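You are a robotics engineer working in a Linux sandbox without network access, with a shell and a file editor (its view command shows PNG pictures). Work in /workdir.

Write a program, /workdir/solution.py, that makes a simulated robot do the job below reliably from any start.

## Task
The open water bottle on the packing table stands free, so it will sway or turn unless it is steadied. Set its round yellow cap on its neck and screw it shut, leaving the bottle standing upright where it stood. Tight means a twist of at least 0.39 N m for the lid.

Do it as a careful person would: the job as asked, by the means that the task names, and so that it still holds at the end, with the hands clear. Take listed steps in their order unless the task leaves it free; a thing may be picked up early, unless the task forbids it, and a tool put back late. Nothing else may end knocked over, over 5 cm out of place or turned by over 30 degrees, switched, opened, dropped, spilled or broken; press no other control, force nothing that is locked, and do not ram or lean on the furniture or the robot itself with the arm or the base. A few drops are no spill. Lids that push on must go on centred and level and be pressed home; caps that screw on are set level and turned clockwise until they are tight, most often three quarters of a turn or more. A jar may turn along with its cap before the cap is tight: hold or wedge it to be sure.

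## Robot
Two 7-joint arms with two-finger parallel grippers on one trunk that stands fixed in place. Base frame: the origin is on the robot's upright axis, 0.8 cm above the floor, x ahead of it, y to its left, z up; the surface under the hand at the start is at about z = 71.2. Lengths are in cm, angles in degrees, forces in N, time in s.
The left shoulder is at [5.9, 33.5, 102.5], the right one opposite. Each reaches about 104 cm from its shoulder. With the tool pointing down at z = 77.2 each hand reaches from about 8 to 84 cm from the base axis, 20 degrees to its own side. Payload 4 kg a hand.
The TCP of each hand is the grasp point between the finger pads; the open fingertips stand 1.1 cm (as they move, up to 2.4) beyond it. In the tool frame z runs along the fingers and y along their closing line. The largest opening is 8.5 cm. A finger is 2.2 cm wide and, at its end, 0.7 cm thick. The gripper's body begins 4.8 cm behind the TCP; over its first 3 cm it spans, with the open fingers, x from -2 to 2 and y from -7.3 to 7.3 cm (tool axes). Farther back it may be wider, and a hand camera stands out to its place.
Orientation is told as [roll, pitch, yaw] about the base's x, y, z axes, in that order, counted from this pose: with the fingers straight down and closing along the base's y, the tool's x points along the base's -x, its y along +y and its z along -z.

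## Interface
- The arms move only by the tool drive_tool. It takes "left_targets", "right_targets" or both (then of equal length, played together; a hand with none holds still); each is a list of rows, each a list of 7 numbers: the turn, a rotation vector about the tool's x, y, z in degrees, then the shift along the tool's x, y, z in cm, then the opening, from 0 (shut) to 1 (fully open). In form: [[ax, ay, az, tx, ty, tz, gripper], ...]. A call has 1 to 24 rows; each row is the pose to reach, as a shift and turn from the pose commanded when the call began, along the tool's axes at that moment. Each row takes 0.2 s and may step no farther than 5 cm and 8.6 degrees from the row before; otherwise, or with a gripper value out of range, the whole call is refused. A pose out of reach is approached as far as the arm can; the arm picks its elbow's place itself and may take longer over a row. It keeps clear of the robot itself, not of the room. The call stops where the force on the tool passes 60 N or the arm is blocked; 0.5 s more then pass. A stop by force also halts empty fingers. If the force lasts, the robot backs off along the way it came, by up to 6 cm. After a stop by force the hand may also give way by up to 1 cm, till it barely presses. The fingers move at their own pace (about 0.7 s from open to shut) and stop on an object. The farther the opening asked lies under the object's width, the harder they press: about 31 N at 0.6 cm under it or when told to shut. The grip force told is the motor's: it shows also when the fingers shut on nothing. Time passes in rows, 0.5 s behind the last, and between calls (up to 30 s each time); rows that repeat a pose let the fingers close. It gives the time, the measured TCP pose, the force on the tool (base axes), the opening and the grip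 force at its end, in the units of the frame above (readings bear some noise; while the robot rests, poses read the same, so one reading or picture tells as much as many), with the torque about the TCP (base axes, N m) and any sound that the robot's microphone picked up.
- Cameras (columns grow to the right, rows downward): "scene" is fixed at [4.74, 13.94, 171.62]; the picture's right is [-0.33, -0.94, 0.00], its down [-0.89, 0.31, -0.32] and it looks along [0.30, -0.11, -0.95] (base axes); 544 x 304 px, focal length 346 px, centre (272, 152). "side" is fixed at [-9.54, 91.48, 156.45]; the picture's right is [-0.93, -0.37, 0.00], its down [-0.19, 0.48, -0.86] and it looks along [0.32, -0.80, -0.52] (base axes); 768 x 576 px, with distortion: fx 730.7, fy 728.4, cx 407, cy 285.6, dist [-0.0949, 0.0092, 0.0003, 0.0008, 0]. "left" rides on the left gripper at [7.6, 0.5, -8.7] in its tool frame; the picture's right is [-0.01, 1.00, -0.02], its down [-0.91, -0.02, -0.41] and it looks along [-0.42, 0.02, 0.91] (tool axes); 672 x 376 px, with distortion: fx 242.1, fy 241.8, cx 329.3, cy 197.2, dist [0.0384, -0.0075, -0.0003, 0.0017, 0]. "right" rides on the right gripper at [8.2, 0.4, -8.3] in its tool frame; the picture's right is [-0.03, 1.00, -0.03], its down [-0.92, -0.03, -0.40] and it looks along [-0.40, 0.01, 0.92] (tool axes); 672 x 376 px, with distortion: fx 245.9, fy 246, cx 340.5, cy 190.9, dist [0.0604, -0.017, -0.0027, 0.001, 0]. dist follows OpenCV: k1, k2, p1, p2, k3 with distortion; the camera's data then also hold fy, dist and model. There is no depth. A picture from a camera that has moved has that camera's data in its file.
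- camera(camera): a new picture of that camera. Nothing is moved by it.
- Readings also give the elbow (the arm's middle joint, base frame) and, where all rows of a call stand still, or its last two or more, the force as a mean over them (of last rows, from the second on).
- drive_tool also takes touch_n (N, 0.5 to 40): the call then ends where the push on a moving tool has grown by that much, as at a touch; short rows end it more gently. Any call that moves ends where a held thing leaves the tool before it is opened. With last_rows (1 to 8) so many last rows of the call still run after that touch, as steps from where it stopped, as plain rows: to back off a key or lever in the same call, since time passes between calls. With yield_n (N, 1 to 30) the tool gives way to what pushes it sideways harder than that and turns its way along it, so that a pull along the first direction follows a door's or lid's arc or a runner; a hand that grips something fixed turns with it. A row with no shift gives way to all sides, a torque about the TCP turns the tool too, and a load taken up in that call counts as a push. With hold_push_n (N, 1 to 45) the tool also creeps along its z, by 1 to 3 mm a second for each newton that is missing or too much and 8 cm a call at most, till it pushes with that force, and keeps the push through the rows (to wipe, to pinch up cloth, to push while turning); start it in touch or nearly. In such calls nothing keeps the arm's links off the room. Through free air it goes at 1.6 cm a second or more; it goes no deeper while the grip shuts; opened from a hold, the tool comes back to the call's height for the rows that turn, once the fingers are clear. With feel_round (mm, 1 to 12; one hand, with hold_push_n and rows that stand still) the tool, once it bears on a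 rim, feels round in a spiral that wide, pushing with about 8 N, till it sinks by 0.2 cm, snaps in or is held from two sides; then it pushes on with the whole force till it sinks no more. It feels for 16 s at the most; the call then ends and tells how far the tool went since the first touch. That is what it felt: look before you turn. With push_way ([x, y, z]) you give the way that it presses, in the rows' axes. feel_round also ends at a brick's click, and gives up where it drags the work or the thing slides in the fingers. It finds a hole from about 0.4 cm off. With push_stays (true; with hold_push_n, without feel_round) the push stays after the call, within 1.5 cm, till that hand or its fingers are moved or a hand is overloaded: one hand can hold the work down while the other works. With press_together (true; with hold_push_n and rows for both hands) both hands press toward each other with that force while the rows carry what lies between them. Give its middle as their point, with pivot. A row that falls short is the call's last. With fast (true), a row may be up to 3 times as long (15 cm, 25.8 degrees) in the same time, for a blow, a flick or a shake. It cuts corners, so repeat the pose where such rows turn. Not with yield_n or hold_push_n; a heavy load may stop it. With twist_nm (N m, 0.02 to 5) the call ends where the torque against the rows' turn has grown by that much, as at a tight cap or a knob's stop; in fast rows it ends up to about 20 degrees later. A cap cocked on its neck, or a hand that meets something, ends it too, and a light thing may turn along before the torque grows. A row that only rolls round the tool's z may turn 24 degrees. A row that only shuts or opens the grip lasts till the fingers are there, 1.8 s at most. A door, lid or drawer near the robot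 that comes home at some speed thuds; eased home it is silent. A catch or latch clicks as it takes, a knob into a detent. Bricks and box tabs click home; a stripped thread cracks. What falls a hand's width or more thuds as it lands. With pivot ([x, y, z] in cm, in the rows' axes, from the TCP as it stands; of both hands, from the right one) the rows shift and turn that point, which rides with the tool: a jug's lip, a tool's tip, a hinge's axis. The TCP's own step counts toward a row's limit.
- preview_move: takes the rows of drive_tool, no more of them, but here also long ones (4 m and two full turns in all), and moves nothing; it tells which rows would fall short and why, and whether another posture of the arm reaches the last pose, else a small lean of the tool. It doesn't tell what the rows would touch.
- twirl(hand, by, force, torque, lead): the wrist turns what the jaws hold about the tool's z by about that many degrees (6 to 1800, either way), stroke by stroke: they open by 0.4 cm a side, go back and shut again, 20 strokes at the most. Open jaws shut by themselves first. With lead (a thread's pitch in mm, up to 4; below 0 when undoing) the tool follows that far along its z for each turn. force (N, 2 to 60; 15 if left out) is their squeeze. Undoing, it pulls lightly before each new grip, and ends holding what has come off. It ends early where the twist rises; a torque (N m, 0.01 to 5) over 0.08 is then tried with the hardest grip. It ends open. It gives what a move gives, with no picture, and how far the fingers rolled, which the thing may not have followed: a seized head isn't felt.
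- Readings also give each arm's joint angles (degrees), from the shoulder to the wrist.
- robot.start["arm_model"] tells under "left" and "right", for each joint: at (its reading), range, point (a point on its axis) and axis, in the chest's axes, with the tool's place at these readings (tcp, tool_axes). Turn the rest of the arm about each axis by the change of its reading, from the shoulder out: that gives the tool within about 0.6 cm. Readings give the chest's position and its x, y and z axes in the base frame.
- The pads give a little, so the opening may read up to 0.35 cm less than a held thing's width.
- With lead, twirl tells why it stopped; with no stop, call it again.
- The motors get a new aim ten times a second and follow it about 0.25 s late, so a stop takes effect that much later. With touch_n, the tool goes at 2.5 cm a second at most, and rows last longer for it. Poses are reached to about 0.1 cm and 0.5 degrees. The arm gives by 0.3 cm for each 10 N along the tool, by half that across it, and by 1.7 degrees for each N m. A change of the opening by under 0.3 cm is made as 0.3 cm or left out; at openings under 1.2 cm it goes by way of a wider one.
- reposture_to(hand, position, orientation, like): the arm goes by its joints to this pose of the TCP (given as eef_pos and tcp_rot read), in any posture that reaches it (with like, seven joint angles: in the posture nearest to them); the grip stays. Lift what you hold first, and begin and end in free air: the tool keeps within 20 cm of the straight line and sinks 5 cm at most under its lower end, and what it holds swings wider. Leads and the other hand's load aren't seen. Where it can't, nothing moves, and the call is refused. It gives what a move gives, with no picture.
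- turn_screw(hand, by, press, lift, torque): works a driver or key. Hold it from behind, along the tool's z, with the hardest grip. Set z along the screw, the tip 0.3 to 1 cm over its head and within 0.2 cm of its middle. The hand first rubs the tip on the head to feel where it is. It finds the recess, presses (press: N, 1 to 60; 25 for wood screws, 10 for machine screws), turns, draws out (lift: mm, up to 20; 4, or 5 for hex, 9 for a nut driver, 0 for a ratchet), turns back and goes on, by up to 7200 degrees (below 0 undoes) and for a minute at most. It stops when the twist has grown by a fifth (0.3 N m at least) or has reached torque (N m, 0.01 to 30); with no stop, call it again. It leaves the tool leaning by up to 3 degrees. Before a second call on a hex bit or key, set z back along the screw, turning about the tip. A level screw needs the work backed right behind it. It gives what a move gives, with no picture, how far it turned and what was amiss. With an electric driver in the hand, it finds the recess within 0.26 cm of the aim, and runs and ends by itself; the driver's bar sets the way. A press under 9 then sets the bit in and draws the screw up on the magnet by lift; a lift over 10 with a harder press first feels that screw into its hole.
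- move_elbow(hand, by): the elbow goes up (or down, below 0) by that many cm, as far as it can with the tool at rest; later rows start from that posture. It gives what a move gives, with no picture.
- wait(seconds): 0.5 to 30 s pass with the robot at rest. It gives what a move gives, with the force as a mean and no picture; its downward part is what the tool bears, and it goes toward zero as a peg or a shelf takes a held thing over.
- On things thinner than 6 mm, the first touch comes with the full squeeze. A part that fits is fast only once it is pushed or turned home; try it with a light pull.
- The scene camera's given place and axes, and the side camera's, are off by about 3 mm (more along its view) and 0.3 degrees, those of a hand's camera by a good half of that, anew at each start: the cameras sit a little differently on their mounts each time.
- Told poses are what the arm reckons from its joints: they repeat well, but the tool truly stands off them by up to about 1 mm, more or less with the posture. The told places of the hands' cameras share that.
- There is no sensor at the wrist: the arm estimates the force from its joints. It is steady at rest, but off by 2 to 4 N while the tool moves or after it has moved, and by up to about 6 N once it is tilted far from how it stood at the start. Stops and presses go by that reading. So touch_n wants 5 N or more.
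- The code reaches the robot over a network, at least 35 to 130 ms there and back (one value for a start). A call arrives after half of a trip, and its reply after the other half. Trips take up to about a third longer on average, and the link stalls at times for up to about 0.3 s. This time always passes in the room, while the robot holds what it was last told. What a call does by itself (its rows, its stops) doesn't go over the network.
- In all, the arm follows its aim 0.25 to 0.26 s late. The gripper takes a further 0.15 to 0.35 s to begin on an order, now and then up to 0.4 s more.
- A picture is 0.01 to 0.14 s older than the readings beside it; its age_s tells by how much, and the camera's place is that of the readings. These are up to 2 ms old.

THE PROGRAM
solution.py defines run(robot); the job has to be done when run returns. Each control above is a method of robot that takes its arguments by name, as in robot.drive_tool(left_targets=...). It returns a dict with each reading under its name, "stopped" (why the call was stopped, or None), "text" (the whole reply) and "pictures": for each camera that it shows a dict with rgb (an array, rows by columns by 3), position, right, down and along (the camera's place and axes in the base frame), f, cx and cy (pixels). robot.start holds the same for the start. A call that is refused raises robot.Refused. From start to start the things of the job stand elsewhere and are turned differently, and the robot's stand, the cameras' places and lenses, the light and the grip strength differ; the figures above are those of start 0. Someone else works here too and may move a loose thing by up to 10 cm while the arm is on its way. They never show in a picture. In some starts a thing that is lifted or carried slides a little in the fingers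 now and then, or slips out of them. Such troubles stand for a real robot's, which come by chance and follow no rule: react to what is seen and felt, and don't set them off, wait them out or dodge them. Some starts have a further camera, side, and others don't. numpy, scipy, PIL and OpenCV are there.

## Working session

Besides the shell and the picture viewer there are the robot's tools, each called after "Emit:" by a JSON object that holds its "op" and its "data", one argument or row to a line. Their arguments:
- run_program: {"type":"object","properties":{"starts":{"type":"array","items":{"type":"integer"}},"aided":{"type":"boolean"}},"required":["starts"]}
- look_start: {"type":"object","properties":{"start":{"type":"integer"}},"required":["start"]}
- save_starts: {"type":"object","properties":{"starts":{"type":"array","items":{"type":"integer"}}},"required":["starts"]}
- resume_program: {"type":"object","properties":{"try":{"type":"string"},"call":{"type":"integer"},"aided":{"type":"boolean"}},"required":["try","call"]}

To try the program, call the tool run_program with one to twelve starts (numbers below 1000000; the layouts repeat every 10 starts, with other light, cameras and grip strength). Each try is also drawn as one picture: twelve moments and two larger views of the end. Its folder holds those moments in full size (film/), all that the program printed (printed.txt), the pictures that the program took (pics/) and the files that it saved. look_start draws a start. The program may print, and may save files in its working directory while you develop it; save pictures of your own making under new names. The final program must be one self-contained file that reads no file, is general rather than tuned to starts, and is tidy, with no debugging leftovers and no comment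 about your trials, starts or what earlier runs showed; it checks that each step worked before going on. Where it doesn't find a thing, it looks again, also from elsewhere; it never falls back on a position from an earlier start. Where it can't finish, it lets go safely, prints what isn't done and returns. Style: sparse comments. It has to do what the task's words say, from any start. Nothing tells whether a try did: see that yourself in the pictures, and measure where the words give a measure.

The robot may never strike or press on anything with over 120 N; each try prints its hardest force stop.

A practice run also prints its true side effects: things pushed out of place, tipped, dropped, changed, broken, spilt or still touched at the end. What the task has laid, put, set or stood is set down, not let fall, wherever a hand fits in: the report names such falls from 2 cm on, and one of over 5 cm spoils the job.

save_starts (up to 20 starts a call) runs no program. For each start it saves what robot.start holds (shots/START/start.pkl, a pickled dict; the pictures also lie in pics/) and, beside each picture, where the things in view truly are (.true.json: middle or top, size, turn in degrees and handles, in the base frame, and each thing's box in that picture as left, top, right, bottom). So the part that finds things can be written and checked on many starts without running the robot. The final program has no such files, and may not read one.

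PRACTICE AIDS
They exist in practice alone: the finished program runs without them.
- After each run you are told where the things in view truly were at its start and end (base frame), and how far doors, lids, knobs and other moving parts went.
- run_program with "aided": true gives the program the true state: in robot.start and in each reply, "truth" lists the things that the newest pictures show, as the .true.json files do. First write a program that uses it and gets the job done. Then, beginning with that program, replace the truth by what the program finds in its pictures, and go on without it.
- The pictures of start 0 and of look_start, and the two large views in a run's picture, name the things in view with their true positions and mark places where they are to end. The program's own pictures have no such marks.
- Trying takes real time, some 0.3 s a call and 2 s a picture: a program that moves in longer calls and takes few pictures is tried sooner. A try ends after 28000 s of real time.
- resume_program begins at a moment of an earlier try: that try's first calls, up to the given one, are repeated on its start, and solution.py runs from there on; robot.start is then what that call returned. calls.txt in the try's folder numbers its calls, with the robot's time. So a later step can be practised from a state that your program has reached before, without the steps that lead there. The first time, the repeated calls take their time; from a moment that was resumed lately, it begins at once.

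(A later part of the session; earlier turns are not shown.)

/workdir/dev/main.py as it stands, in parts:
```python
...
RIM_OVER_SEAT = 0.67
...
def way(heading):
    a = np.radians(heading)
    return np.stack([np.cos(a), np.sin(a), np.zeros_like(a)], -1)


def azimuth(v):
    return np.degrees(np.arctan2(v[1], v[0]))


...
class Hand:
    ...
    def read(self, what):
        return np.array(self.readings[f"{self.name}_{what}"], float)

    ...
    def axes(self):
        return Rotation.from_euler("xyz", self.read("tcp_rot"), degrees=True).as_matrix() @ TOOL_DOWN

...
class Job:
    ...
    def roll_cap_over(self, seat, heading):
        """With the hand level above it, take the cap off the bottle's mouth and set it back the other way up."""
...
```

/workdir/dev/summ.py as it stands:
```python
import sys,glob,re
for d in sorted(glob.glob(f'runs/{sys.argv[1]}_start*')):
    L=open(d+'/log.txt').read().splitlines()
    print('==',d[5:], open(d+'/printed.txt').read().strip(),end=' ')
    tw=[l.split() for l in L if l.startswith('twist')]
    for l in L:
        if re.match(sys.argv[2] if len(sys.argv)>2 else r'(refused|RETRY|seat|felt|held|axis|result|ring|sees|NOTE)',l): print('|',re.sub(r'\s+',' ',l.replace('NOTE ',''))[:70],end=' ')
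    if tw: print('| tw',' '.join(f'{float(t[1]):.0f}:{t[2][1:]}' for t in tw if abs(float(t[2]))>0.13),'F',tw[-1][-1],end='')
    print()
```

Emit:
{"op": "run_program", "data": {
  "starts": [6395,205,12,16,10349,18],
  "aided": true
}}

```text
start 6395: the program ran to its end; ended at 304 s after 237 calls; force stops 0; side effects: none; picture: runs/055_start6395/film.png
truly, at the start (base frame, cm): water bottle middle [74.5, 14.9, 82.3], turned -31.0 degrees
truly, at the end (base frame, cm): water bottle middle [74.6, 14.8, 82.3], turned -32.0 degrees; lid middle [74.6, 14.8, 92.7], turned 107.0 degrees; sponge middle [85.1, 19.7, 73.3]; storage box rear latch middle [94.0, 3.6, 85.6], turned to 92.0 degrees (shut 0.0, open 120.0); card packing tray middle [97.0, 36.6, 74.7], turned 87.0 degrees; cotton swab middle [98.0, 14.8, 73.7], turned 102.0 degrees; cotton swab middle [98.7, 14.2, 74.5], turned 104.0 degrees; cotton swab middle [100.5, 13.9, 76.7], turned 112.0 degrees; cotton swab middle [99.1, 14.2, 73.4], turned 84.0 degrees; cotton swab middle [100.7, 12.7, 75.8], turned -78.0 degrees; cotton swab middle [100.1, 17.3, 73.0], turned 163.0 degrees; cotton swab middle [101.5, 12.2, 76.4], turned 87.0 degrees; cotton swab middle [101.4, 11.6, 75.8], turned 111.0 degrees; cotton swab middle [100.3, 14.5, 74.0], turned 105.0 degrees; cotton swab middle [100.8, 12.0, 74.9], turned 113.0 degrees; cotton swab middle [100.1, 15.3, 72.6], turned 87.0 degrees
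truly, parts that move: storage box rear latch turns from 0 (shut) to 120 (open) degrees: 92 at the start, 92 to 92 on the way, 92 at the end

start 205: the program ran to its end; ended at 403 s after 315 calls; force stops 0; side effects: none; picture: runs/055_start205/film.png
truly, at the start (base frame, cm): water bottle middle [84.5, 14.2, 81.7], turned -31.0 degrees
truly, at the end (base frame, cm): water bottle middle [84.4, 14.3, 81.7], turned -42.0 degrees; lid middle [84.4, 14.3, 92.1], turned -133.0 degrees; sponge middle [95.1, 19.0, 72.7]; storage box rear latch middle [104.0, 2.9, 85.0], turned to 92.0 degrees (shut 0.0, open 120.0); card packing tray middle [106.9, 35.9, 74.1], turned 87.0 degrees; cotton swab middle [108.0, 14.2, 73.1], turned 102.0 degrees; cotton swab middle [108.7, 13.5, 73.9], turned 104.0 degrees; cotton swab middle [109.1, 13.6, 72.8], turned 84.0 degrees; cotton swab middle [110.1, 16.6, 72.4], turned 163.0 degrees; cotton swab middle [110.5, 13.2, 76.1], turned 112.0 degrees; cotton swab middle [110.3, 13.8, 73.4], turned 105.0 degrees; cotton swab middle [110.1, 14.6, 72.0], turned 87.0 degrees; cotton swab middle [110.3, 13.9, 72.8], turned -103.0 degrees; cotton swab middle [110.7, 12.0, 75.2], turned -78.0 degrees; cotton swab middle [111.5, 11.6, 75.8], turned 87.0 degrees; cotton swab middle [111.4, 11.0, 75.2], turned 111.0 degrees
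truly, parts that move: storage box rear latch turns from 0 (shut) to 120 (open) degrees: 92 at the start, 92 to 92 on the way, 92 at the end

start 12: the program ran to its end; ended at 378 s after 290 calls; force stops 0; side effects: none; picture: runs/055_start12/film.png
truly, at the start (base frame, cm): water bottle middle [38.2, 30.0, 83.3], turned -159.0 degrees; storage box rear latch middle [61.4, 12.2, 86.6], turned to 92.0 degrees (shut 0.0, open 120.0); lid middle [40.9, -9.2, 73.3], turned 51.0 degrees; spare zip bag middle [56.5, 1.4, 72.8]; spare zip bag middle [56.9, 2.2, 73.0]; spare zip bag middle [56.6, 1.6, 72.9]; spare zip bag middle [56.8, 2.3, 72.7]; spare zip bag middle [57.0, 1.9, 72.8]; spare zip bag middle [57.1, 1.8, 72.6]; cotton swab pack middle [63.0, -11.3, 77.1], turned 85.0 degrees; cotton swab pack middle [63.4, -11.1, 75.3], turned 85.0 degrees; cotton swab pack middle [63.4, -18.3, 78.9], turned 84.0 degrees; cotton swab middle [69.4, 12.8, 75.6], turned 99.0 degrees; cotton swab pack middle [65.3, -10.2, 73.5], turned 85.0 degrees; sponge middle [52.3, 31.5, 74.2]; cotton swab middle [69.5, 17.2, 77.4], turned 151.0 degrees
truly, at the end (base frame, cm): water bottle middle [38.3, 30.1, 83.3], turned -155.0 degrees; lid middle [38.3, 30.1, 93.6], turned 145.0 degrees; sponge middle [52.3, 31.5, 74.2]; storage box rear latch middle [61.4, 12.2, 86.6], turned to 92.0 degrees (shut 0.0, open 120.0); card packing tray middle [64.7, 45.1, 75.6], turned 87.0 degrees; cotton swab middle [65.6, 23.4, 74.7], turned 101.0 degrees; cotton swab middle [66.3, 22.7, 75.4], turned 103.0 degrees; cotton swab middle [68.0, 22.4, 77.6], turned 112.0 degrees; cotton swab middle [66.6, 22.8, 74.4], turned 83.0 degrees; cotton swab middle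 [68.2, 21.2, 76.7], turned -78.0 degrees; cotton swab middle [69.0, 20.8, 77.3], turned 87.0 degrees; cotton swab middle [67.8, 23.0, 74.9], turned 105.0 degrees; cotton swab middle [67.6, 25.9, 73.9], turned 162.0 degrees; cotton swab middle [68.3, 20.6, 75.9], turned 113.0 degrees; cotton swab middle [68.9, 20.2, 76.8], turned 110.0 degrees; cotton swab middle [67.8, 23.2, 74.3], turned -103.0 degrees
truly, parts that move: storage box rear latch turns from 0 (shut) to 120 (open) degrees: 92 at the start, 92 to 92 on the way, 92 at the end

start 16: the program ran to its end; ended at 381 s after 294 calls; force stops 0; side effects: none; picture: runs/055_start16/film.png
truly, at the start (base frame, cm): water bottle middle [37.2, -4.0, 82.5], turned -140.0 degrees; storage box rear latch middle [60.0, 9.3, 85.9], turned to 92.0 degrees (shut 0.0, open 120.0); cotton swab pack middle [61.5, -38.6, 78.2], turned 87.0 degrees; cotton swab pack middle [61.8, -21.2, 78.2], turned 84.0 degrees; cotton swab pack middle [61.7, -33.3, 76.4], turned 87.0 degrees; cotton swab pack middle [62.6, -27.2, 76.4], turned 87.0 degrees; sponge middle [51.4, 23.4, 73.5]; cotton swab pack middle [62.5, -39.5, 76.4], turned 87.0 degrees; cotton swab pack middle [62.6, -32.7, 74.6], turned 87.0 degrees; cotton swab pack middle [63.9, -21.0, 76.4], turned 85.0 degrees; cotton swab pack middle [63.9, -26.7, 74.6], turned 87.0 degrees; cotton swab pack middle [63.6, -39.0, 74.6], turned 87.0 degrees; cotton swab middle [66.7, 19.5, 76.9], turned 111.0 degrees; cotton swab pack middle [63.3, -14.4, 76.4], turned 84.0 degrees; cotton swab pack middle [63.8, -31.8, 72.8], turned 87.0 degrees; cotton swab pack middle [64.6, -20.6, 74.6], turned 86.0 degrees
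truly, at the end (base frame, cm): water bottle middle [37.3, -3.9, 82.5], turned -138.0 degrees; lid middle [37.3, -3.9, 92.9], turned -70.0 degrees; storage box rear latch middle [60.0, 9.3, 85.9], turned to 92.0 degrees (shut 0.0, open 120.0); spare zip bag middle [55.3, -0.7, 72.2]; sponge middle [51.4, 23.4, 73.5]; spare zip bag middle [55.0, -1.5, 72.0]; spare zip bag middle [55.3, -0.6, 72.0]; spare zip bag middle [55.1, -1.3, 72.2]; spare zip bag middle [55.5, -0.9, 72.1]; spare zip bag middle [55.6, -1.0, 71.9]; cotton swab pack middle [63.3, -14.4, 76.4], turned 84.0 degrees; cotton swab pack middle [63.7, -14.2, 74.6], turned 84.0 degrees; cotton swab pack middle [61.8, -21.2, 78.2], turned 84.0 degrees; cotton swab pack middle [65.6, -13.3, 72.8], turned 84.0 degrees; cotton swab pack middle [63.9, -21.0, 76.4], turned 85.0 degrees; cotton swab pack middle [64.6, -20.6, 74.6], turned 86.0 degrees
truly, parts that move: storage box rear latch turns from 0 (shut) to 120 (open) degrees: 92 at the start, 92 to 92 on the way, 92 at the end

start 10349: the program ran to its end; ended at 384 s after 284 calls; force stops 0; side effects: none; picture: runs/055_start10349/film.png
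truly, at the start (base frame, cm): water bottle middle [32.9, 8.8, 83.6], turned 65.0 degrees; lid middle [51.5, -6.5, 73.6], turned 62.0 degrees; cotton swab pack middle [69.2, -14.8, 79.3], turned 94.0 degrees; storage box rear latch middle [62.0, 14.9, 86.9], turned to 92.0 degrees (shut 0.0, open 120.0); cotton swab pack middle [69.5, -7.9, 77.5], turned 94.0 degrees; cotton swab pack middle [71.3, -14.2, 77.5], turned 95.0 degrees; cotton swab pack middle [71.0, -20.6, 77.5], turned 97.0 degrees; spare zip bag middle [59.0, 3.4, 73.1]; spare zip bag middle [59.1, 3.6, 73.2]; spare zip bag middle [59.2, 4.2, 73.3]; cotton swab pack middle [69.8, -7.5, 75.7], turned 94.0 degrees; spare zip bag middle [59.5, 4.1, 73.2]; spare zip bag middle [59.1, 4.3, 73.0]; spare zip bag middle [59.6, 4.0, 73.0]; cotton swab pack middle [71.8, -13.7, 75.7], turned 96.0 degrees; cotton swab pack middle [71.3, -26.7, 77.5], turned 97.0 degrees
truly, at the end (base frame, cm): water bottle middle [32.8, 9.1, 83.6], turned 54.0 degrees; lid middle [32.8, 9.1, 94.0], turned 155.0 degrees; sponge middle [51.6, 31.9, 74.6]; storage box rear latch middle [62.0, 14.9, 86.9], turned to 92.0 degrees (shut 0.0, open 120.0); spare zip bag middle [59.2, 4.2, 73.3]; spare zip bag middle [59.1, 4.3, 73.0]; spare zip bag middle [59.0, 3.4, 73.1]; spare zip bag middle [59.1, 3.6, 73.2]; spare zip bag middle [59.5, 4.1, 73.2]; cotton swab middle [64.2, 26.7, 75.0], turned 111.0 degrees; spare zip bag middle [59.6, 4.0, 73.0]; cotton swab middle [66.8, 26.1, 77.9], turned 121.0 degrees; cotton swab middle [69.1, 21.2, 77.8], turned 161.0 degrees; cotton swab middle [68.0, 29.4, 76.2], turned -124.0 degrees; cotton swab middle [69.3, 25.5, 77.5], turned 153.0 degrees; cotton swab middle [69.6, 25.1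, 77.3], turned -101.0 degrees
truly, parts that move: storage box rear latch turns from 0 (shut) to 120 (open) degrees: 92 at the start, 92 to 92 on the way, 92 at the end

start 18: the program ran to its end; ended at 366 s after 287 calls; force stops 0; side effects: none; picture: runs/055_start18/film.png
truly, at the start (base frame, cm): water bottle middle [47.7, 5.2, 81.9], turned -152.0 degrees; storage box rear latch middle [62.6, 22.6, 85.2], turned to 92.0 degrees (shut 0.0, open 120.0); lid middle [54.2, -3.2, 71.9], turned 84.0 degrees; cotton swab pack middle [68.0, -7.6, 77.5], turned 90.0 degrees; cotton swab pack middle [69.7, -24.9, 77.5], turned 93.0 degrees; cotton swab pack middle [69.4, -19.5, 75.7], turned 93.0 degrees; cotton swab pack middle [69.5, -13.4, 75.7], turned 93.0 degrees; cotton swab pack middle [70.9, -25.6, 75.7], turned 93.0 degrees; cotton swab pack middle [70.2, -18.9, 73.9], turned 93.0 degrees; cotton swab pack middle [70.1, -7.1, 75.7], turned 92.0 degrees
truly, at the end (base frame, cm): water bottle middle [47.7, 5.2, 81.9], turned -152.0 degrees; lid middle [47.7, 5.2, 92.2], turned -83.0 degrees; storage box rear latch middle [62.6, 22.6, 85.2], turned to 92.0 degrees (shut 0.0, open 120.0); spare zip bag middle [59.2, 12.1, 71.6]; spare zip bag middle [58.9, 11.3, 71.4]; spare zip bag middle [59.1, 12.2, 71.3]; spare zip bag middle [59.0, 11.5, 71.5]; spare zip bag middle [59.4, 11.9, 71.4]; spare zip bag middle [59.5, 11.8, 71.3]; cotton swab middle [70.4, 24.0, 74.2], turned 105.0 degrees; cotton swab middle [69.3, 26.0, 72.8], turned 115.0 degrees; cotton swab middle [66.2, 33.6, 74.0], turned 110.0 degrees; cotton swab middle [71.0, 24.3, 74.4], turned 148.0 degrees; cotton swab middle [70.5, 25.4, 73.8], turned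 82.0 degrees; cotton swab middle [65.5, 34.2, 73.3], turned 108.0 degrees; sponge middle [51.6, 43.1, 72.9]
truly, parts that move: storage box rear latch turns from 0 (shut) to 120 (open) degrees: 92 at the start, 92 to 92 on the way, 92 at the end
```

```bash
cd /workdir && grep -v '#D' dev/main.py > solution.py; n=$(ls runs | tail -1 | cut -d_ -f1); python dev/summ.py $n '(RETRY|seat|felt|NOTE tight|NOTE --|axis)' | sed 's/| tw.*//' | cut -c1-900
```

```text
== 055_start10349  | axis [32.86 8.84 94.79] seat-axis [-0.06 -0.03 0. ] swing 35 | ---- real | RETRY the cap isn't where it was | axis [32.96 8.93 94.96] seat-axis [-0.07 -0.01 0. ] swing 35 | seat [-0.04 -0.04 0.07] [-1. -0.2 1.1] | axis [32.9 8.89 94.29] seat-axis [-0. -0.02 0. ] swing 35 | tight 271.0 0.47 
== 055_start12  | axis [38.34 30. 94.41] seat-axis [ 0.11 -0.19 0. ] swing 35 | ---- real | RETRY the cap isn't where it was | axis [38.58 30.14 94.58] seat-axis [-0.09 -0.24 0. ] swing 35 | seat [0.01 0.03 0.66] [ 2.8 -2.3 -1.1] | felt [0.03 0.07 0.66] [ 2.1 -4.7 8.5] None | felt [-0.45 0. 0.03] [ 2.6 -2.1 -1.7] stopped in row 4 (right hand): i | axis [38.14 30.09 93.91] seat-axis [ 0.33 -0.08 0. ] swing 35 | tight 265.0 0.59 
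== 055_start16  | axis [37.26 -4.12 93.69] seat-axis [0.19 0.02 0. ] swing 35 | ---- real | RETRY the cap isn't where it was | axis [37.29 -4.16 93.86] seat-axis [ 0.14 -0.04 0. ] swing 35 | seat [ 0.01 -0.02 0.58] [0.7 0.9 1.3] | felt [ 0. -0.04 0.56] [1. 1.9 7.1] None | felt [ 0.06 0.08 -0.18] [-1. 0.2 -0.3] stopped in row 4 (right hand):  | axis [37.33 -3.95 93.19] seat-axis [0.07 0.17 0. ] swing 35 | tight 265.0 0.59 
== 055_start18  | axis [47.66 5.27 93.06] seat-axis [0.03 0.08 0. ] swing 35 | ---- real | RETRY the cap isn't where it was | axis [47.74 5.38 93.23] seat-axis [0.01 0.02 0. ] swing 35 | seat [-0.05 0.03 0.13] [ 1. -5.9 -3.5] | axis [47.68 5.39 92.56] seat-axis [0.07 0.04 0. ] swing 35 | tight 265.0 0.59 
== 055_start205  | axis [84.57 14.31 93.03] seat-axis [ 0.21 -0.14 0. ] swing 25 | ---- real | RETRY the cap isn't where it was | axis [84.59 14.38 93.2 ] seat-axis [ 0.15 -0.08 0. ] swing 25 | seat [-0.04 -0. 0.07] [-2.5 2.4 2.7] | axis [84.57 14.25 92.53] seat-axis [ 0.19 -0.2 0. ] swing 25 | tight 277.0 0.65 
== 055_start6395  | RETRY first the cap isn't in the fingers | ---- real | RETRY the cap isn't where it was | axis [74.48 14.99 93.73] seat-axis [0.19 0.05 0. ] swing 25 | seat [ 0.06 -0.03 0.11] [ 0.4 -0.1 2.1] | axis [74.6 14.91 93.06] seat-axis [ 0.08 -0.05 0. ] swing 25 | tight 268.0 0.59 
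```

```bash
cd /workdir && cat > dev/e13.py <<'E'


def run(robot):
    job = Job.__new__(Job)
    job.robot, job.readings = robot, dict(robot.start)
    job.right = right = Hand(robot, "right", job.readings)
    right.asked = 5.5
    heading = azimuth(right.axes[:, 2])
    seat = right.pos - (RIM_OVER_SEAT - 0.25) * Z + 1.5 * way(heading)
    lower = job.lower_onto_neck
    def first(pos, axes):
        job.lower_onto_neck = lower
        return lower(pos - 0.7 * way(heading), axes)
    job.lower_onto_neck = first
    print(job.roll_cap_over(seat, heading))
E
cat dev/main.py dev/e13.py > solution.py
```

```text
(no output)
```

Emit:
{"op": "resume_program", "data": {
  "try": "052_start6395",
  "call": 125,
  "aided": true
}}

```text
start 6395: the program ran to its end; ended at 239 s after 42 calls; force stops 0; side effects: water bottle is still touched; picture: runs/056_start6395/film.png
truly, at the start (base frame, cm): water bottle middle [74.5, 14.9, 82.3], turned -31.0 degrees
truly, at the end (base frame, cm): water bottle middle [74.5, 15.0, 82.4], turned -30.0 degrees; lid middle [74.4, 15.1, 93.0], turned -13.0 degrees; sponge middle [85.1, 19.7, 73.3]; storage box rear latch middle [94.0, 3.6, 85.6], turned to 92.0 degrees (shut 0.0, open 120.0); cotton swab middle [98.0, 14.8, 73.7], turned 102.0 degrees; cotton swab middle [98.7, 14.2, 74.5], turned 104.0 degrees; cotton swab middle [99.1, 14.2, 73.4], turned 84.0 degrees; cotton swab middle [100.5, 13.9, 76.7], turned 112.0 degrees; cotton swab middle [100.7, 12.7, 75.8], turned -78.0 degrees; cotton swab middle [100.3, 14.5, 74.0], turned 105.0 degrees; cotton swab middle [100.3, 14.6, 73.4], turned -103.0 degrees; cotton swab middle [100.1, 17.3, 73.0], turned 163.0 degrees; cotton swab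 middle [100.1, 15.3, 72.6], turned 87.0 degrees; cotton swab middle [100.8, 12.0, 74.9], turned 113.0 degrees; cotton swab middle [101.5, 12.2, 76.4], turned 87.0 degrees; cotton swab middle [101.4, 11.6, 75.8], turned 111.0 degrees
truly, parts that move: storage box rear latch turns from 0 (shut) to 120 (open) degrees: 92 at the start, 92 to 92 on the way, 92 at the end
True
```

```bash
cd /workdir && grep -v '#D' dev/main.py > solution.py; d=$(ls -d runs/* | tail -1); grep '^seat\|^felt' $d/log.txt | cut -c1-100; grep '^pic' $d/log.txt | tail -1; awk 'length>120{print FILENAME": "FNR}' solution.py; grep -c 'log(' solution.py; grep -n 'open(\|pickle\|truth\|[^.]log(' solution.py; python -c "import ast;ast.parse(open('solution.py').read())"
```

```text
seat [0.02 0.06 0.53] [ 0.6 -0.8  3.8]
felt [0.01 0.06 0.53] [ 0.6 -1.   7.3] None
felt [0.06 0.69 0.56] [-4.8 -5.3  9.8] None
seat [0.04 0.01 0.83] [ 0.7 -1.3  3.7]
felt [0.06 0.04 0.82] [ 0.2 -1.5  7.6] None
felt [-0.46  0.15 -0.2 ] [1.3 0.3 3.2] stopped in row 4 (right hand): it sank and bears again, or is
pic 7 right lower_onto_neck [([74.5, 15.0, 82.4], -30.0, 1), ([74.4, 15.1, 93.0], -13.0, 1)]
4
```

Emit:
{"op": "run_program", "data": {
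  "starts": [20470,31581,42692,53703,64814,75925,86036,97147,108258,219369,330473,441587]
}}

```text
start 20470: the program ran to its end; ended at 135 s after 105 calls; force stops 0; side effects: none; picture: runs/057_start20470/film.png
truly, at the start (base frame, cm): water bottle middle [26.2, 12.2, 83.1], turned 163.0 degrees; storage box rear latch middle [55.5, 18.6, 86.5], turned to 92.0 degrees (shut 0.0, open 120.0); cotton swab pack middle [60.7, -11.6, 78.8], turned 90.0 degrees; storage box middle [71.4, 32.5, 85.1], turned 110.0 degrees; lid middle [45.8, -10.4, 73.1], turned 139.0 degrees; sponge middle [46.3, 34.1, 74.1]; cotton swab middle [61.0, 29.4, 77.5], turned 117.0 degrees; cotton swab pack middle [62.1, -17.5, 77.0], turned 93.0 degrees; cotton swab pack middle [62.8, -11.1, 77.0], turned 91.0 degrees; cotton swab pack middle [61.4, -4.7, 77.0], turned 90.0 degrees; cotton swab middle [62.2, 27.9, 77.2], turned 93.0 degrees; cotton swab middle [61.3, 28.2, 76.6], turned -73.0 degrees; cotton swab middle [59.2, 29.5, 75.3], turned 109.0 degrees; cotton swab middle [62.1, 27.3, 76.6], turned 116.0 degrees; cotton swab pack middle [62.0, -23.6, 77.0], turned 93.0 degrees; cotton swab middle [63.5, 28.6, 77.1], turned 149.0 degrees
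truly, at the end (base frame, cm): water bottle middle [26.1, 12.2, 83.1], turned 164.0 degrees; lid middle [26.1, 12.2, 93.5], turned -122.0 degrees; sponge middle [46.3, 34.1, 74.1]; storage box rear latch middle [55.5, 18.6, 86.5], turned to 92.0 degrees (shut 0.0, open 120.0); spare zip bag middle [52.0, 8.1, 72.8]; spare zip bag middle [51.9, 8.2, 72.6]; spare zip bag middle [51.7, 7.3, 72.6]; spare zip bag middle [51.8, 7.5, 72.8]; spare zip bag middle [52.2, 7.9, 72.7]; spare zip bag middle [52.3, 7.8, 72.5]; card packing tray middle [55.3, 51.7, 75.5], turned 93.0 degrees
truly, parts that move: storage box rear latch turns from 0 (shut) to 120 (open) degrees: 92 at the start, 92 to 92 on the way, 92 at the end

start 31581: the program ran to its end; ended at 132 s after 106 calls; force stops 0; side effects: none; picture: runs/057_start31581/film.png
truly, at the start (base frame, cm): water bottle middle [34.2, 18.3, 82.5], turned -6.0 degrees; storage box rear latch middle [64.7, 5.3, 85.8], turned to 92.0 degrees (shut 0.0, open 120.0); sponge middle [58.1, 18.4, 73.5]; card packing tray middle [67.5, 37.0, 74.9], turned 104.0 degrees; lid middle [44.7, -19.5, 72.5], turned 47.0 degrees
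truly, at the end (base frame, cm): water bottle middle [34.3, 18.3, 82.5], turned -6.0 degrees; lid middle [34.3, 18.3, 92.9], turned 150.0 degrees; sponge middle [58.1, 18.4, 73.5]; storage box rear latch middle [64.7, 5.3, 85.8], turned to 92.0 degrees (shut 0.0, open 120.0); card packing tray middle [67.5, 37.0, 74.9], turned 104.0 degrees; cotton swab middle [69.0, 16.5, 73.9], turned 101.0 degrees; cotton swab middle [69.7, 15.8, 74.7], turned 103.0 degrees; cotton swab middle [71.4, 15.5, 76.9], turned 111.0 degrees; spare zip bag middle [60.0, -4.7, 72.2]; spare zip bag middle [59.9, -4.6, 72.0]; spare zip bag middle [59.8, -5.2, 72.1]; spare zip bag middle [59.7, -5.4, 72.0]; spare zip bag middle [60.2, -4.9, 72.1]; cotton swab middle [70.0, 15.9, 73.6], turned 83.0 degrees; spare zip bag middle [60.3, -5.0, 71.9]; cotton swab middle [71.6, 14.3, 76.0], turned -79.0 degrees
truly, parts that move: storage box rear latch turns from 0 (shut) to 120 (open) degrees: 92 at the start, 92 to 92 on the way, 92 at the end

start 42692: the program ran to its end; ended at 141 s after 109 calls; force stops 0; side effects: none; picture: runs/057_start42692/film.png
truly, at the start (base frame, cm): water bottle middle [38.2, 30.0, 82.1], turned -159.0 degrees; storage box rear latch middle [61.4, 12.2, 85.4], turned to 92.0 degrees (shut 0.0, open 120.0); sponge middle [52.3, 31.5, 73.0]; lid middle [40.9, -9.2, 72.1], turned 51.0 degrees; card packing tray middle [64.7, 45.1, 74.4], turned 87.0 degrees; spare zip bag middle [56.5, 1.4, 71.6]; spare zip bag middle [56.6, 1.6, 71.7]; spare zip bag middle [56.9, 2.2, 71.8]; spare zip bag middle [57.0, 1.9, 71.6]; spare zip bag middle [56.8, 2.3, 71.5]; spare zip bag middle [57.1, 1.8, 71.4]; cotton swab pack middle [63.0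, -11.3, 75.9], turned 85.0 degrees
truly, at the end (base frame, cm): water bottle middle [38.3, 30.0, 82.1], turned -158.0 degrees; lid middle [38.3, 30.0, 92.4], turned 143.0 degrees; sponge middle [52.3, 31.5, 73.0]; storage box rear latch middle [61.4, 12.2, 85.4], turned to 92.0 degrees (shut 0.0, open 120.0); card packing tray middle [64.7, 45.1, 74.4], turned 87.0 degrees; cotton swab middle [65.6, 23.4, 73.5], turned 101.0 degrees; cotton swab middle [66.3, 22.7, 74.2], turned 103.0 degrees; cotton swab middle [68.0, 22.4, 76.4], turned 112.0 degrees; cotton swab middle [66.6, 22.8, 73.2], turned 83.0 degrees; cotton swab middle [68.2, 21.2, 75.5], turned -78.0 degrees; cotton swab middle [69.0, 20.8, 76.1], turned 87.0 degrees; cotton swab middle [67.8, 23.0, 73.7], turned 105.0 degrees; cotton swab middle [68.9, 20.2, 75.6], turned 110.0 degrees; cotton swab middle [68.3, 20.6, 74.7], turned 113.0 degrees; cotton swab middle [67.8, 23.2, 73.1], turned -103.0 degrees; cotton swab middle [67.7, 23.8, 72.4], turned 86.0 degrees
truly, parts that move: storage box rear latch turns from 0 (shut) to 120 (open) degrees: 92 at the start, 92 to 92 on the way, 92 at the end

start 53703: the program ran to its end; ended at 137 s after 109 calls; force stops 0; side effects: none; picture: runs/057_start53703/film.png
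truly, at the start (base frame, cm): water bottle middle [53.8, 15.4, 81.7], turned -174.0 degrees; storage box rear latch middle [79.3, 16.3, 85.0], turned to 92.0 degrees (shut 0.0, open 120.0)
truly, at the end (base frame, cm): water bottle middle [53.8, 15.3, 81.7], turned -174.0 degrees; lid middle [53.8, 15.3, 92.0], turned -155.0 degrees; sponge middle [69.1, 29.5, 72.6]; storage box rear latch middle [79.3, 16.3, 85.0], turned to 92.0 degrees (shut 0.0, open 120.0); cotton swab middle [81.5, 28.0, 73.1], turned 111.0 degrees; cotton swab middle [82.3, 27.5, 73.8], turned 113.0 degrees; spare zip bag middle [76.5, 5.6, 71.4]; spare zip bag middle [76.4, 5.7, 71.1]; spare zip bag middle [76.3, 4.8, 71.1]; spare zip bag middle [76.4, 5.0, 71.3]; spare zip bag middle [76.7, 5.4, 71.2]; spare zip bag middle [76.9, 5.3, 71.0]; cotton swab middle [82.7, 27.6, 72.8], turned 93.0 degrees; cotton swab middle [84.1, 27.5, 76.0], turned 121.0 degrees; cotton swab middle [83.8, 28.0, 73.3], turned 114.0 degrees; cotton swab middle [83.2, 30.8, 72.3], turned 172.0 degrees
truly, parts that move: storage box rear latch turns from 0 (shut) to 120 (open) degrees: 92 at the start, 92 to 92 on the way, 92 at the end

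start 64814: the program ran to its end; ended at 133 s after 108 calls; force stops 0; side effects: none; picture: runs/057_start64814/film.png
truly, at the start (base frame, cm): water bottle middle [50.1, 17.3, 82.2], turned 15.0 degrees; storage box rear latch middle [62.8, 10.7, 85.5], turned to 92.0 degrees (shut 0.0, open 120.0); sponge middle [57.4, 26.4, 73.1]; lid middle [38.9, -13.3, 72.2], turned 33.0 degrees; cotton swab pack middle [64.3, -19.9, 77.8], turned 83.0 degrees; cotton swab pack middle [64.2, -13.1, 76.0], turned 89.0 degrees; cotton swab middle [69.5, 20.8, 76.5], turned 111.0 degrees; cotton swab middle [67.8, 21.2, 74.3], turned 102.0 degrees; cotton swab middle [67.1, 21.8, 73.6], turned 100.0 degrees; cotton swab middle [69.7, 19.6, 75.6], turned -79.0 degrees; cotton swab pack middle [64.5, -12.7, 74.2], turned 89.0 degrees; cotton swab pack middle [66.4, -19.7, 76.0], turned 84.0 degrees; cotton swab middle [70.5, 19.2, 76.2], turned 86.0 degrees; card packing tray middle [66.5, 43.6, 74.5], turned 86.0 degrees; cotton swab middle [68.1, 21.2, 73.3], turned 83.0 degrees; cotton swab middle [70.3, 18.6, 75.6], turned 109.0 degrees
truly, at the end (base frame, cm): water bottle middle [50.1, 17.2, 82.2], turned 13.0 degrees; lid middle [50.1, 17.2, 92.5], turned 115.0 degrees; sponge middle [57.4, 26.4, 73.1]; storage box rear latch middle [62.8, 10.7, 85.5], turned to 92.0 degrees (shut 0.0, open 120.0); cotton swab middle [67.1, 21.8, 73.6], turned 100.0 degrees; cotton swab middle [67.8, 21.2, 74.3], turned 102.0 degrees; cotton swab middle [68.1, 21.2, 73.3], turned 83.0 degrees; cotton swab middle [69.5, 20.8, 76.5], turned 111.0 degrees; cotton swab middle [69.2, 24.3, 72.8], turned 161.0 degrees; cotton swab middle [69.3, 21.4, 73.8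], turned 104.0 degrees; cotton swab middle [69.7, 19.6, 75.6], turned -79.0 degrees; cotton swab middle [69.3, 21.6, 73.2], turned -104.0 degrees; cotton swab middle [69.2, 22.2, 72.4], turned 85.0 degrees; cotton swab middle [69.8, 19.0, 74.7], turned 112.0 degrees; cotton swab middle [70.5, 19.2, 76.2], turned 86.0 degrees; cotton swab middle [70.8, 23.0, 74.0], turned -162.0 degrees
truly, parts that move: storage box rear latch turns from 0 (shut) to 120 (open) degrees: 92 at the start, 92 to 92 on the way, 92 at the end

start 75925: the program ran to its end; ended at 163 s after 127 calls; force stops 0; side effects: none; picture: runs/057_start75925/film.png
truly, at the start (base frame, cm): water bottle middle [74.5, 14.9, 82.8], turned -31.0 degrees
truly, at the end (base frame, cm): water bottle middle [74.5, 15.2, 82.8], turned -43.0 degrees; lid middle [74.5, 15.2, 93.1], turned -144.0 degrees; sponge middle [85.1, 19.7, 73.7]; storage box rear latch middle [94.0, 3.6, 86.1], turned to 92.0 degrees (shut 0.0, open 120.0); card packing tray middle [97.0, 36.6, 75.1], turned 87.0 degrees; cotton swab middle [98.0, 14.8, 74.2], turned 102.0 degrees; cotton swab middle [98.7, 14.2, 74.9], turned 104.0 degrees; cotton swab middle [100.5, 13.9, 77.1], turned 112.0 degrees; cotton swab middle [99.1, 14.2, 73.9], turned 84.0 degrees; cotton swab middle [100.1, 17.3, 73.4], turned 163.0 degrees; cotton swab middle [100.7, 12.7, 76.2], turned -78.0 degrees; cotton swab middle [100.3, 14.5, 74.4], turned 105.0 degrees; cotton swab middle [101.5, 12.2, 76.8], turned 87.0 degrees; cotton swab middle [100.1, 15.3, 73.1], turned 87.0 degrees; cotton swab middle [100.3, 14.6, 73.8], turned -103.0 degrees; cotton swab middle [101.4, 11.6, 76.3], turned 111.0 degrees
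truly, parts that move: storage box rear latch turns from 0 (shut) to 120 (open) degrees: 92 at the start, 92 to 92 on the way, 92 at the end

start 86036: the program ran to its end; ended at 129 s after 109 calls; force stops 0; side effects: none; picture: runs/057_start86036/film.png
truly, at the start (base frame, cm): water bottle middle [37.2, -4.0, 83.0], turned -140.0 degrees; storage box rear latch middle [60.0, 9.3, 86.3], turned to 92.0 degrees (shut 0.0, open 120.0); cotton swab pack middle [61.8, -21.2, 78.7], turned 84.0 degrees; lid middle [46.6, -11.1, 73.0], turned 137.0 degrees
truly, at the end (base frame, cm): water bottle middle [37.1, -4.0, 83.0], turned -141.0 degrees; lid middle [37.1, -4.0, 93.4], turned -127.0 degrees; storage box rear latch middle [60.0, 9.3, 86.3], turned to 92.0 degrees (shut 0.0, open 120.0); spare zip bag middle [55.3, -0.7, 72.7]; spare zip bag middle [55.0, -1.5, 72.5]; spare zip bag middle [55.3, -0.6, 72.5]; spare zip bag middle [55.1, -1.3, 72.6]; sponge middle [51.4, 23.4, 74.0]; spare zip bag middle [55.5, -0.9, 72.6]; spare zip bag middle [55.6, -1.0, 72.4]; cotton swab middle [64.2, 20.5, 74.4], turned 101.0 degrees; cotton swab middle [64.9, 19.8, 75.2], turned 103.0 degrees; cotton swab middle [68.0, 14.2, 77.2], turned 151.0 degrees; cotton swab middle [66.7, 19.5, 77.4], turned 111.0 degrees; cotton swab middle [69.0, 18.4, 77.0], turned 143.0 degrees; cotton swab middle [69.2, 18.0, 76.7], turned -111.0 degrees
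truly, parts that move: storage box rear latch turns from 0 (shut) to 120 (open) degrees: 92 at the start, 92 to 92 on the way, 92 at the end

start 97147: the program ran to its end; ended at 150 s after 117 calls; force stops 0; side effects: none; picture: runs/057_start97147/film.png
truly, at the start (base frame, cm): water bottle middle [72.1, 8.0, 83.6], turned -121.0 degrees
truly, at the end (base frame, cm): water bottle middle [72.4, 8.0, 83.6], turned -120.0 degrees; lid middle [72.4, 8.0, 93.9], turned -175.0 degrees; sponge middle [81.5, 31.1, 74.5]; storage box rear latch middle [91.9, 16.4, 86.9], turned to 92.0 degrees (shut 0.0, open 120.0); spare zip bag middle [88.8, 5.8, 73.3]; spare zip bag middle [88.7, 5.9, 73.0]; spare zip bag middle [88.5, 5.0, 73.1]; spare zip bag middle [88.6, 5.2, 73.2]; spare zip bag middle [89.0, 5.6, 73.1]; spare zip bag middle [89.1, 5.5, 72.9]; cotton swab middle [94.5, 28.0, 75.0], turned 109.0 degrees; cotton swab middle [95.3, 27.5, 75.7], turned 111.0 degrees; cotton swab middle [95.7, 27.6, 74.7], turned 91.0 degrees; cotton swab middle [97.4, 26.2, 77.0], turned -71.0 degrees; cotton swab middle [97.6, 25.6, 76.2], turned 121.0 degrees; cotton swab middle [96.8, 28.0, 75.2], turned 112.0 degrees
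truly, parts that move: storage box rear latch turns from 0 (shut) to 120 (open) degrees: 92 at the start, 92 to 92 on the way, 92 at the end

start 108258: the program ran to its end; ended at 133 s after 109 calls; force stops 0; side effects: none; picture: runs/057_start108258/film.png
truly, at the start (base frame, cm): water bottle middle [47.7, 5.2, 82.9], turned -152.0 degrees; storage box rear latch middle [62.6, 22.6, 86.2], turned to 92.0 degrees (shut 0.0, open 120.0); spare zip bag middle [59.2, 12.1, 72.6]; spare zip bag middle [59.0, 11.5, 72.5]; spare zip bag middle [58.9, 11.3, 72.4]; spare zip bag middle [59.1, 12.2, 72.4]; spare zip bag middle [59.4, 11.9, 72.5]; spare zip bag middle [59.5, 11.8, 72.3]; lid middle [54.2, -3.2, 72.9], turned 84.0 degrees
truly, at the end (base frame, cm): water bottle middle [48.1, 5.2, 82.9], turned -151.0 degrees; lid middle [48.1, 5.2, 93.3], turned -165.0 degrees; storage box rear latch middle [62.6, 22.6, 86.2], turned to 92.0 degrees (shut 0.0, open 120.0); spare zip bag middle [59.2, 12.1, 72.6]; spare zip bag middle [58.9, 11.3, 72.4]; spare zip bag middle [59.1, 12.2, 72.4]; spare zip bag middle [59.0, 11.5, 72.5]; spare zip bag middle [59.4, 11.9, 72.5]; spare zip bag middle [59.5, 11.8, 72.3]; sponge middle [51.6, 43.1, 73.9]; cotton swab middle [71.5, 12.8, 72.5], turned 120.0 degrees; cotton swab pack middle [68.7, -0.6, 76.8], turned 91.0 degrees; cotton swab pack middle [68.0, -7.6, 78.6], turned 90.0 degrees; cotton swab pack middle [69.0, -0.3, 75.0], turned 91.0 degrees; cotton swab pack middle [70.8, 0.8, 73.2], turned 91.0 degrees; cotton swab pack middle [70.1, -7.1, 76.8], turned 92.0 degrees
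truly, parts that move: storage box rear latch turns from 0 (shut) to 120 (open) degrees: 92 at the start, 92 to 92 on the way, 92 at the end

start 219369: the program ran to its end; ended at 146 s after 111 calls; force stops 0; side effects: none; picture: runs/057_start219369/film.png
truly, at the start (base frame, cm): water bottle middle [68.2, 7.2, 82.3], turned 65.0 degrees
truly, at the end (base frame, cm): water bottle middle [68.4, 7.2, 82.3], turned 68.0 degrees; lid middle [68.4, 7.2, 92.6], turned 141.0 degrees; sponge middle [86.9, 30.3, 73.3]; storage box rear latch middle [97.3, 13.2, 85.6], turned to 92.0 degrees (shut 0.0, open 120.0); spare zip bag middle [94.6, 2.6, 72.0]; spare zip bag middle [94.4, 2.7, 71.7]; spare zip bag middle [94.3, 1.7, 71.8]; spare zip bag middle [94.4, 2.0, 71.9]; spare zip bag middle [94.8, 2.4, 71.8]; spare zip bag middle [94.9, 2.3, 71.7]; cotton swab middle [99.5, 25.0, 73.7], turned 111.0 degrees; cotton swab middle [100.3, 24.4, 74.4], turned 113.0 degrees; cotton swab middle [100.7, 24.6, 73.4], turned 93.0 degrees; cotton swab middle [102.1, 24.4, 76.6], turned 121.0 degrees; cotton swab middle [102.5, 23.3, 75.8], turned -69.0 degrees; cotton swab middle [101.8, 25.0, 74.0], turned 114.0 degrees
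truly, parts that move: storage box rear latch turns from 0 (shut) to 120 (open) degrees: 92 at the start, 92 to 92 on the way, 92 at the end

start 330473: the program ran to its end; ended at 147 s after 109 calls; force stops 0; side effects: none; picture: runs/057_start330473/film.png
truly, at the start (base frame, cm): water bottle middle [53.8, 15.4, 83.4], turned -174.0 degrees; lid middle [66.2, -15.8, 73.4], turned 114.0 degrees
truly, at the end (base frame, cm): water bottle middle [53.8, 15.5, 83.4], turned -174.0 degrees; lid middle [53.8, 15.5, 93.8], turned -153.0 degrees; sponge middle [69.1, 29.5, 74.4]; storage box rear latch middle [79.3, 16.3, 86.8], turned to 92.0 degrees (shut 0.0, open 120.0); cotton swab middle [81.5, 28.0, 74.8], turned 111.0 degrees; cotton swab middle [82.3, 27.5, 75.6], turned 113.0 degrees; spare zip bag middle [76.5, 5.6, 73.1]; spare zip bag middle [76.4, 5.7, 72.9]; spare zip bag middle [76.3, 4.8, 72.9]; spare zip bag middle [76.4, 5.0, 73.1]; spare zip bag middle [76.7, 5.4, 73.0]; spare zip bag middle [76.9, 5.3, 72.8]; cotton swab middle [82.7, 27.6, 74.6], turned 93.0 degrees; cotton swab middle [84.1, 27.5, 77.8], turned 121.0 degrees; cotton swab middle [83.2, 30.8, 74.1], turned 172.0 degrees; cotton swab middle [83.8, 28.0, 75.1], turned 114.0 degrees
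truly, parts that move: storage box rear latch turns from 0 (shut) to 120 (open) degrees: 92 at the start, 92 to 92 on the way, 92 at the end

start 441587: the program ran to its end; ended at 155 s after 108 calls; force stops 0; side effects: none; picture: runs/057_start441587/film.png
truly, at the start (base frame, cm): water bottle middle [72.1, 8.0, 82.4], turned -121.0 degrees
truly, at the end (base frame, cm): water bottle middle [72.3, 8.0, 82.4], turned -125.0 degrees; lid middle [72.3, 8.0, 92.7], turned 174.0 degrees; sponge middle [81.5, 31.1, 73.3]; storage box rear latch middle [91.9, 16.4, 85.7], turned to 92.0 degrees (shut 0.0, open 120.0); spare zip bag middle [88.8, 5.8, 72.1]; spare zip bag middle [88.7, 5.9, 71.8]; spare zip bag middle [88.5, 5.0, 71.8]; spare zip bag middle [88.6, 5.2, 72.0]; spare zip bag middle [89.0, 5.6, 71.9]; spare zip bag middle [89.1, 5.5, 71.7]; cotton swab middle [94.5, 28.0, 73.8], turned 109.0 degrees; cotton swab middle [95.3, 27.5, 74.5], turned 111.0 degrees; cotton swab middle [95.7, 27.6, 73.5], turned 91.0 degrees; cotton swab middle [97.1, 27.4, 76.7], turned 119.0 degrees; cotton swab middle [97.4, 26.2, 75.8], turned -71.0 degrees; cotton swab middle [97.6, 25.6, 74.9], turned 121.0 degrees
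truly, parts that move: storage box rear latch turns from 0 (shut) to 120 (open) degrees: 92 at the start, 92 to 92 on the way, 92 at the end
```

View /workdir/runs/057_start75925/film.png

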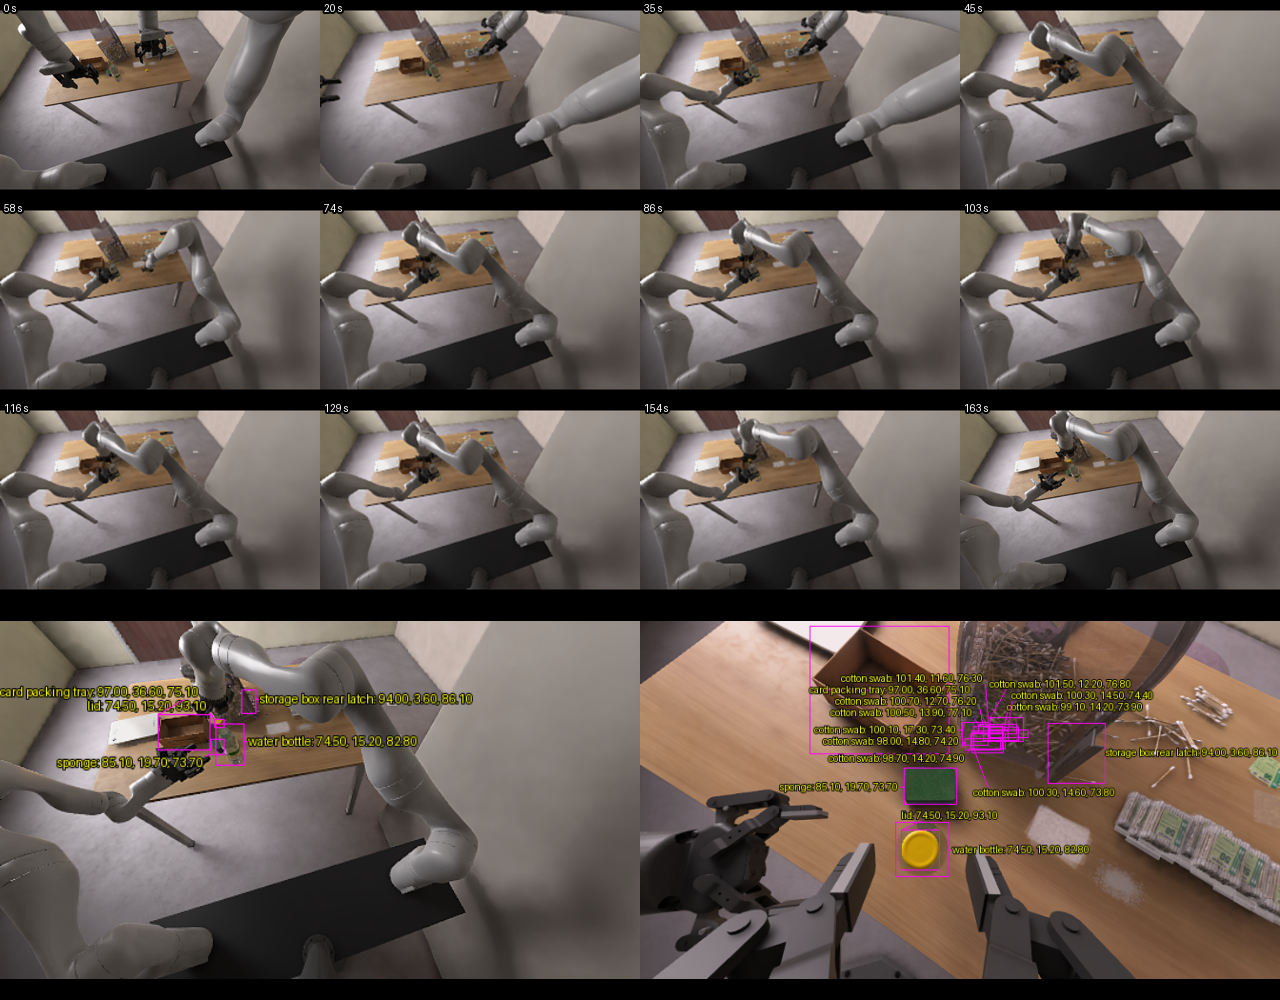

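```bash
cd /workdir && cmp solution.py runs/057_start75925/solution.py && echo same; cp solution.py dev/final_v2.py; for d in runs/057_*; do echo -n "$(grep -c camera $d/calls.txt)/$(ls $d/pics | grep -c '_right.png')/$(wc -c < $d/printed.txt) "; done; echo; grep -n '#D\|print(' solution.py
```

```text
same
25/14/0 23/14/0 23/14/0 23/14/0 25/14/0 23/14/0 25/14/0 23/14/0 23/14/0 25/14/0 25/14/0 25/14/0 
808:                print(f"The hands may not be clear: {trouble}")
815:            print("Not confirmed: the bottle isn't seen standing capped in its place.")
825:        print(f"Not done: the cap isn't screwed tight, because {trouble}.")
```

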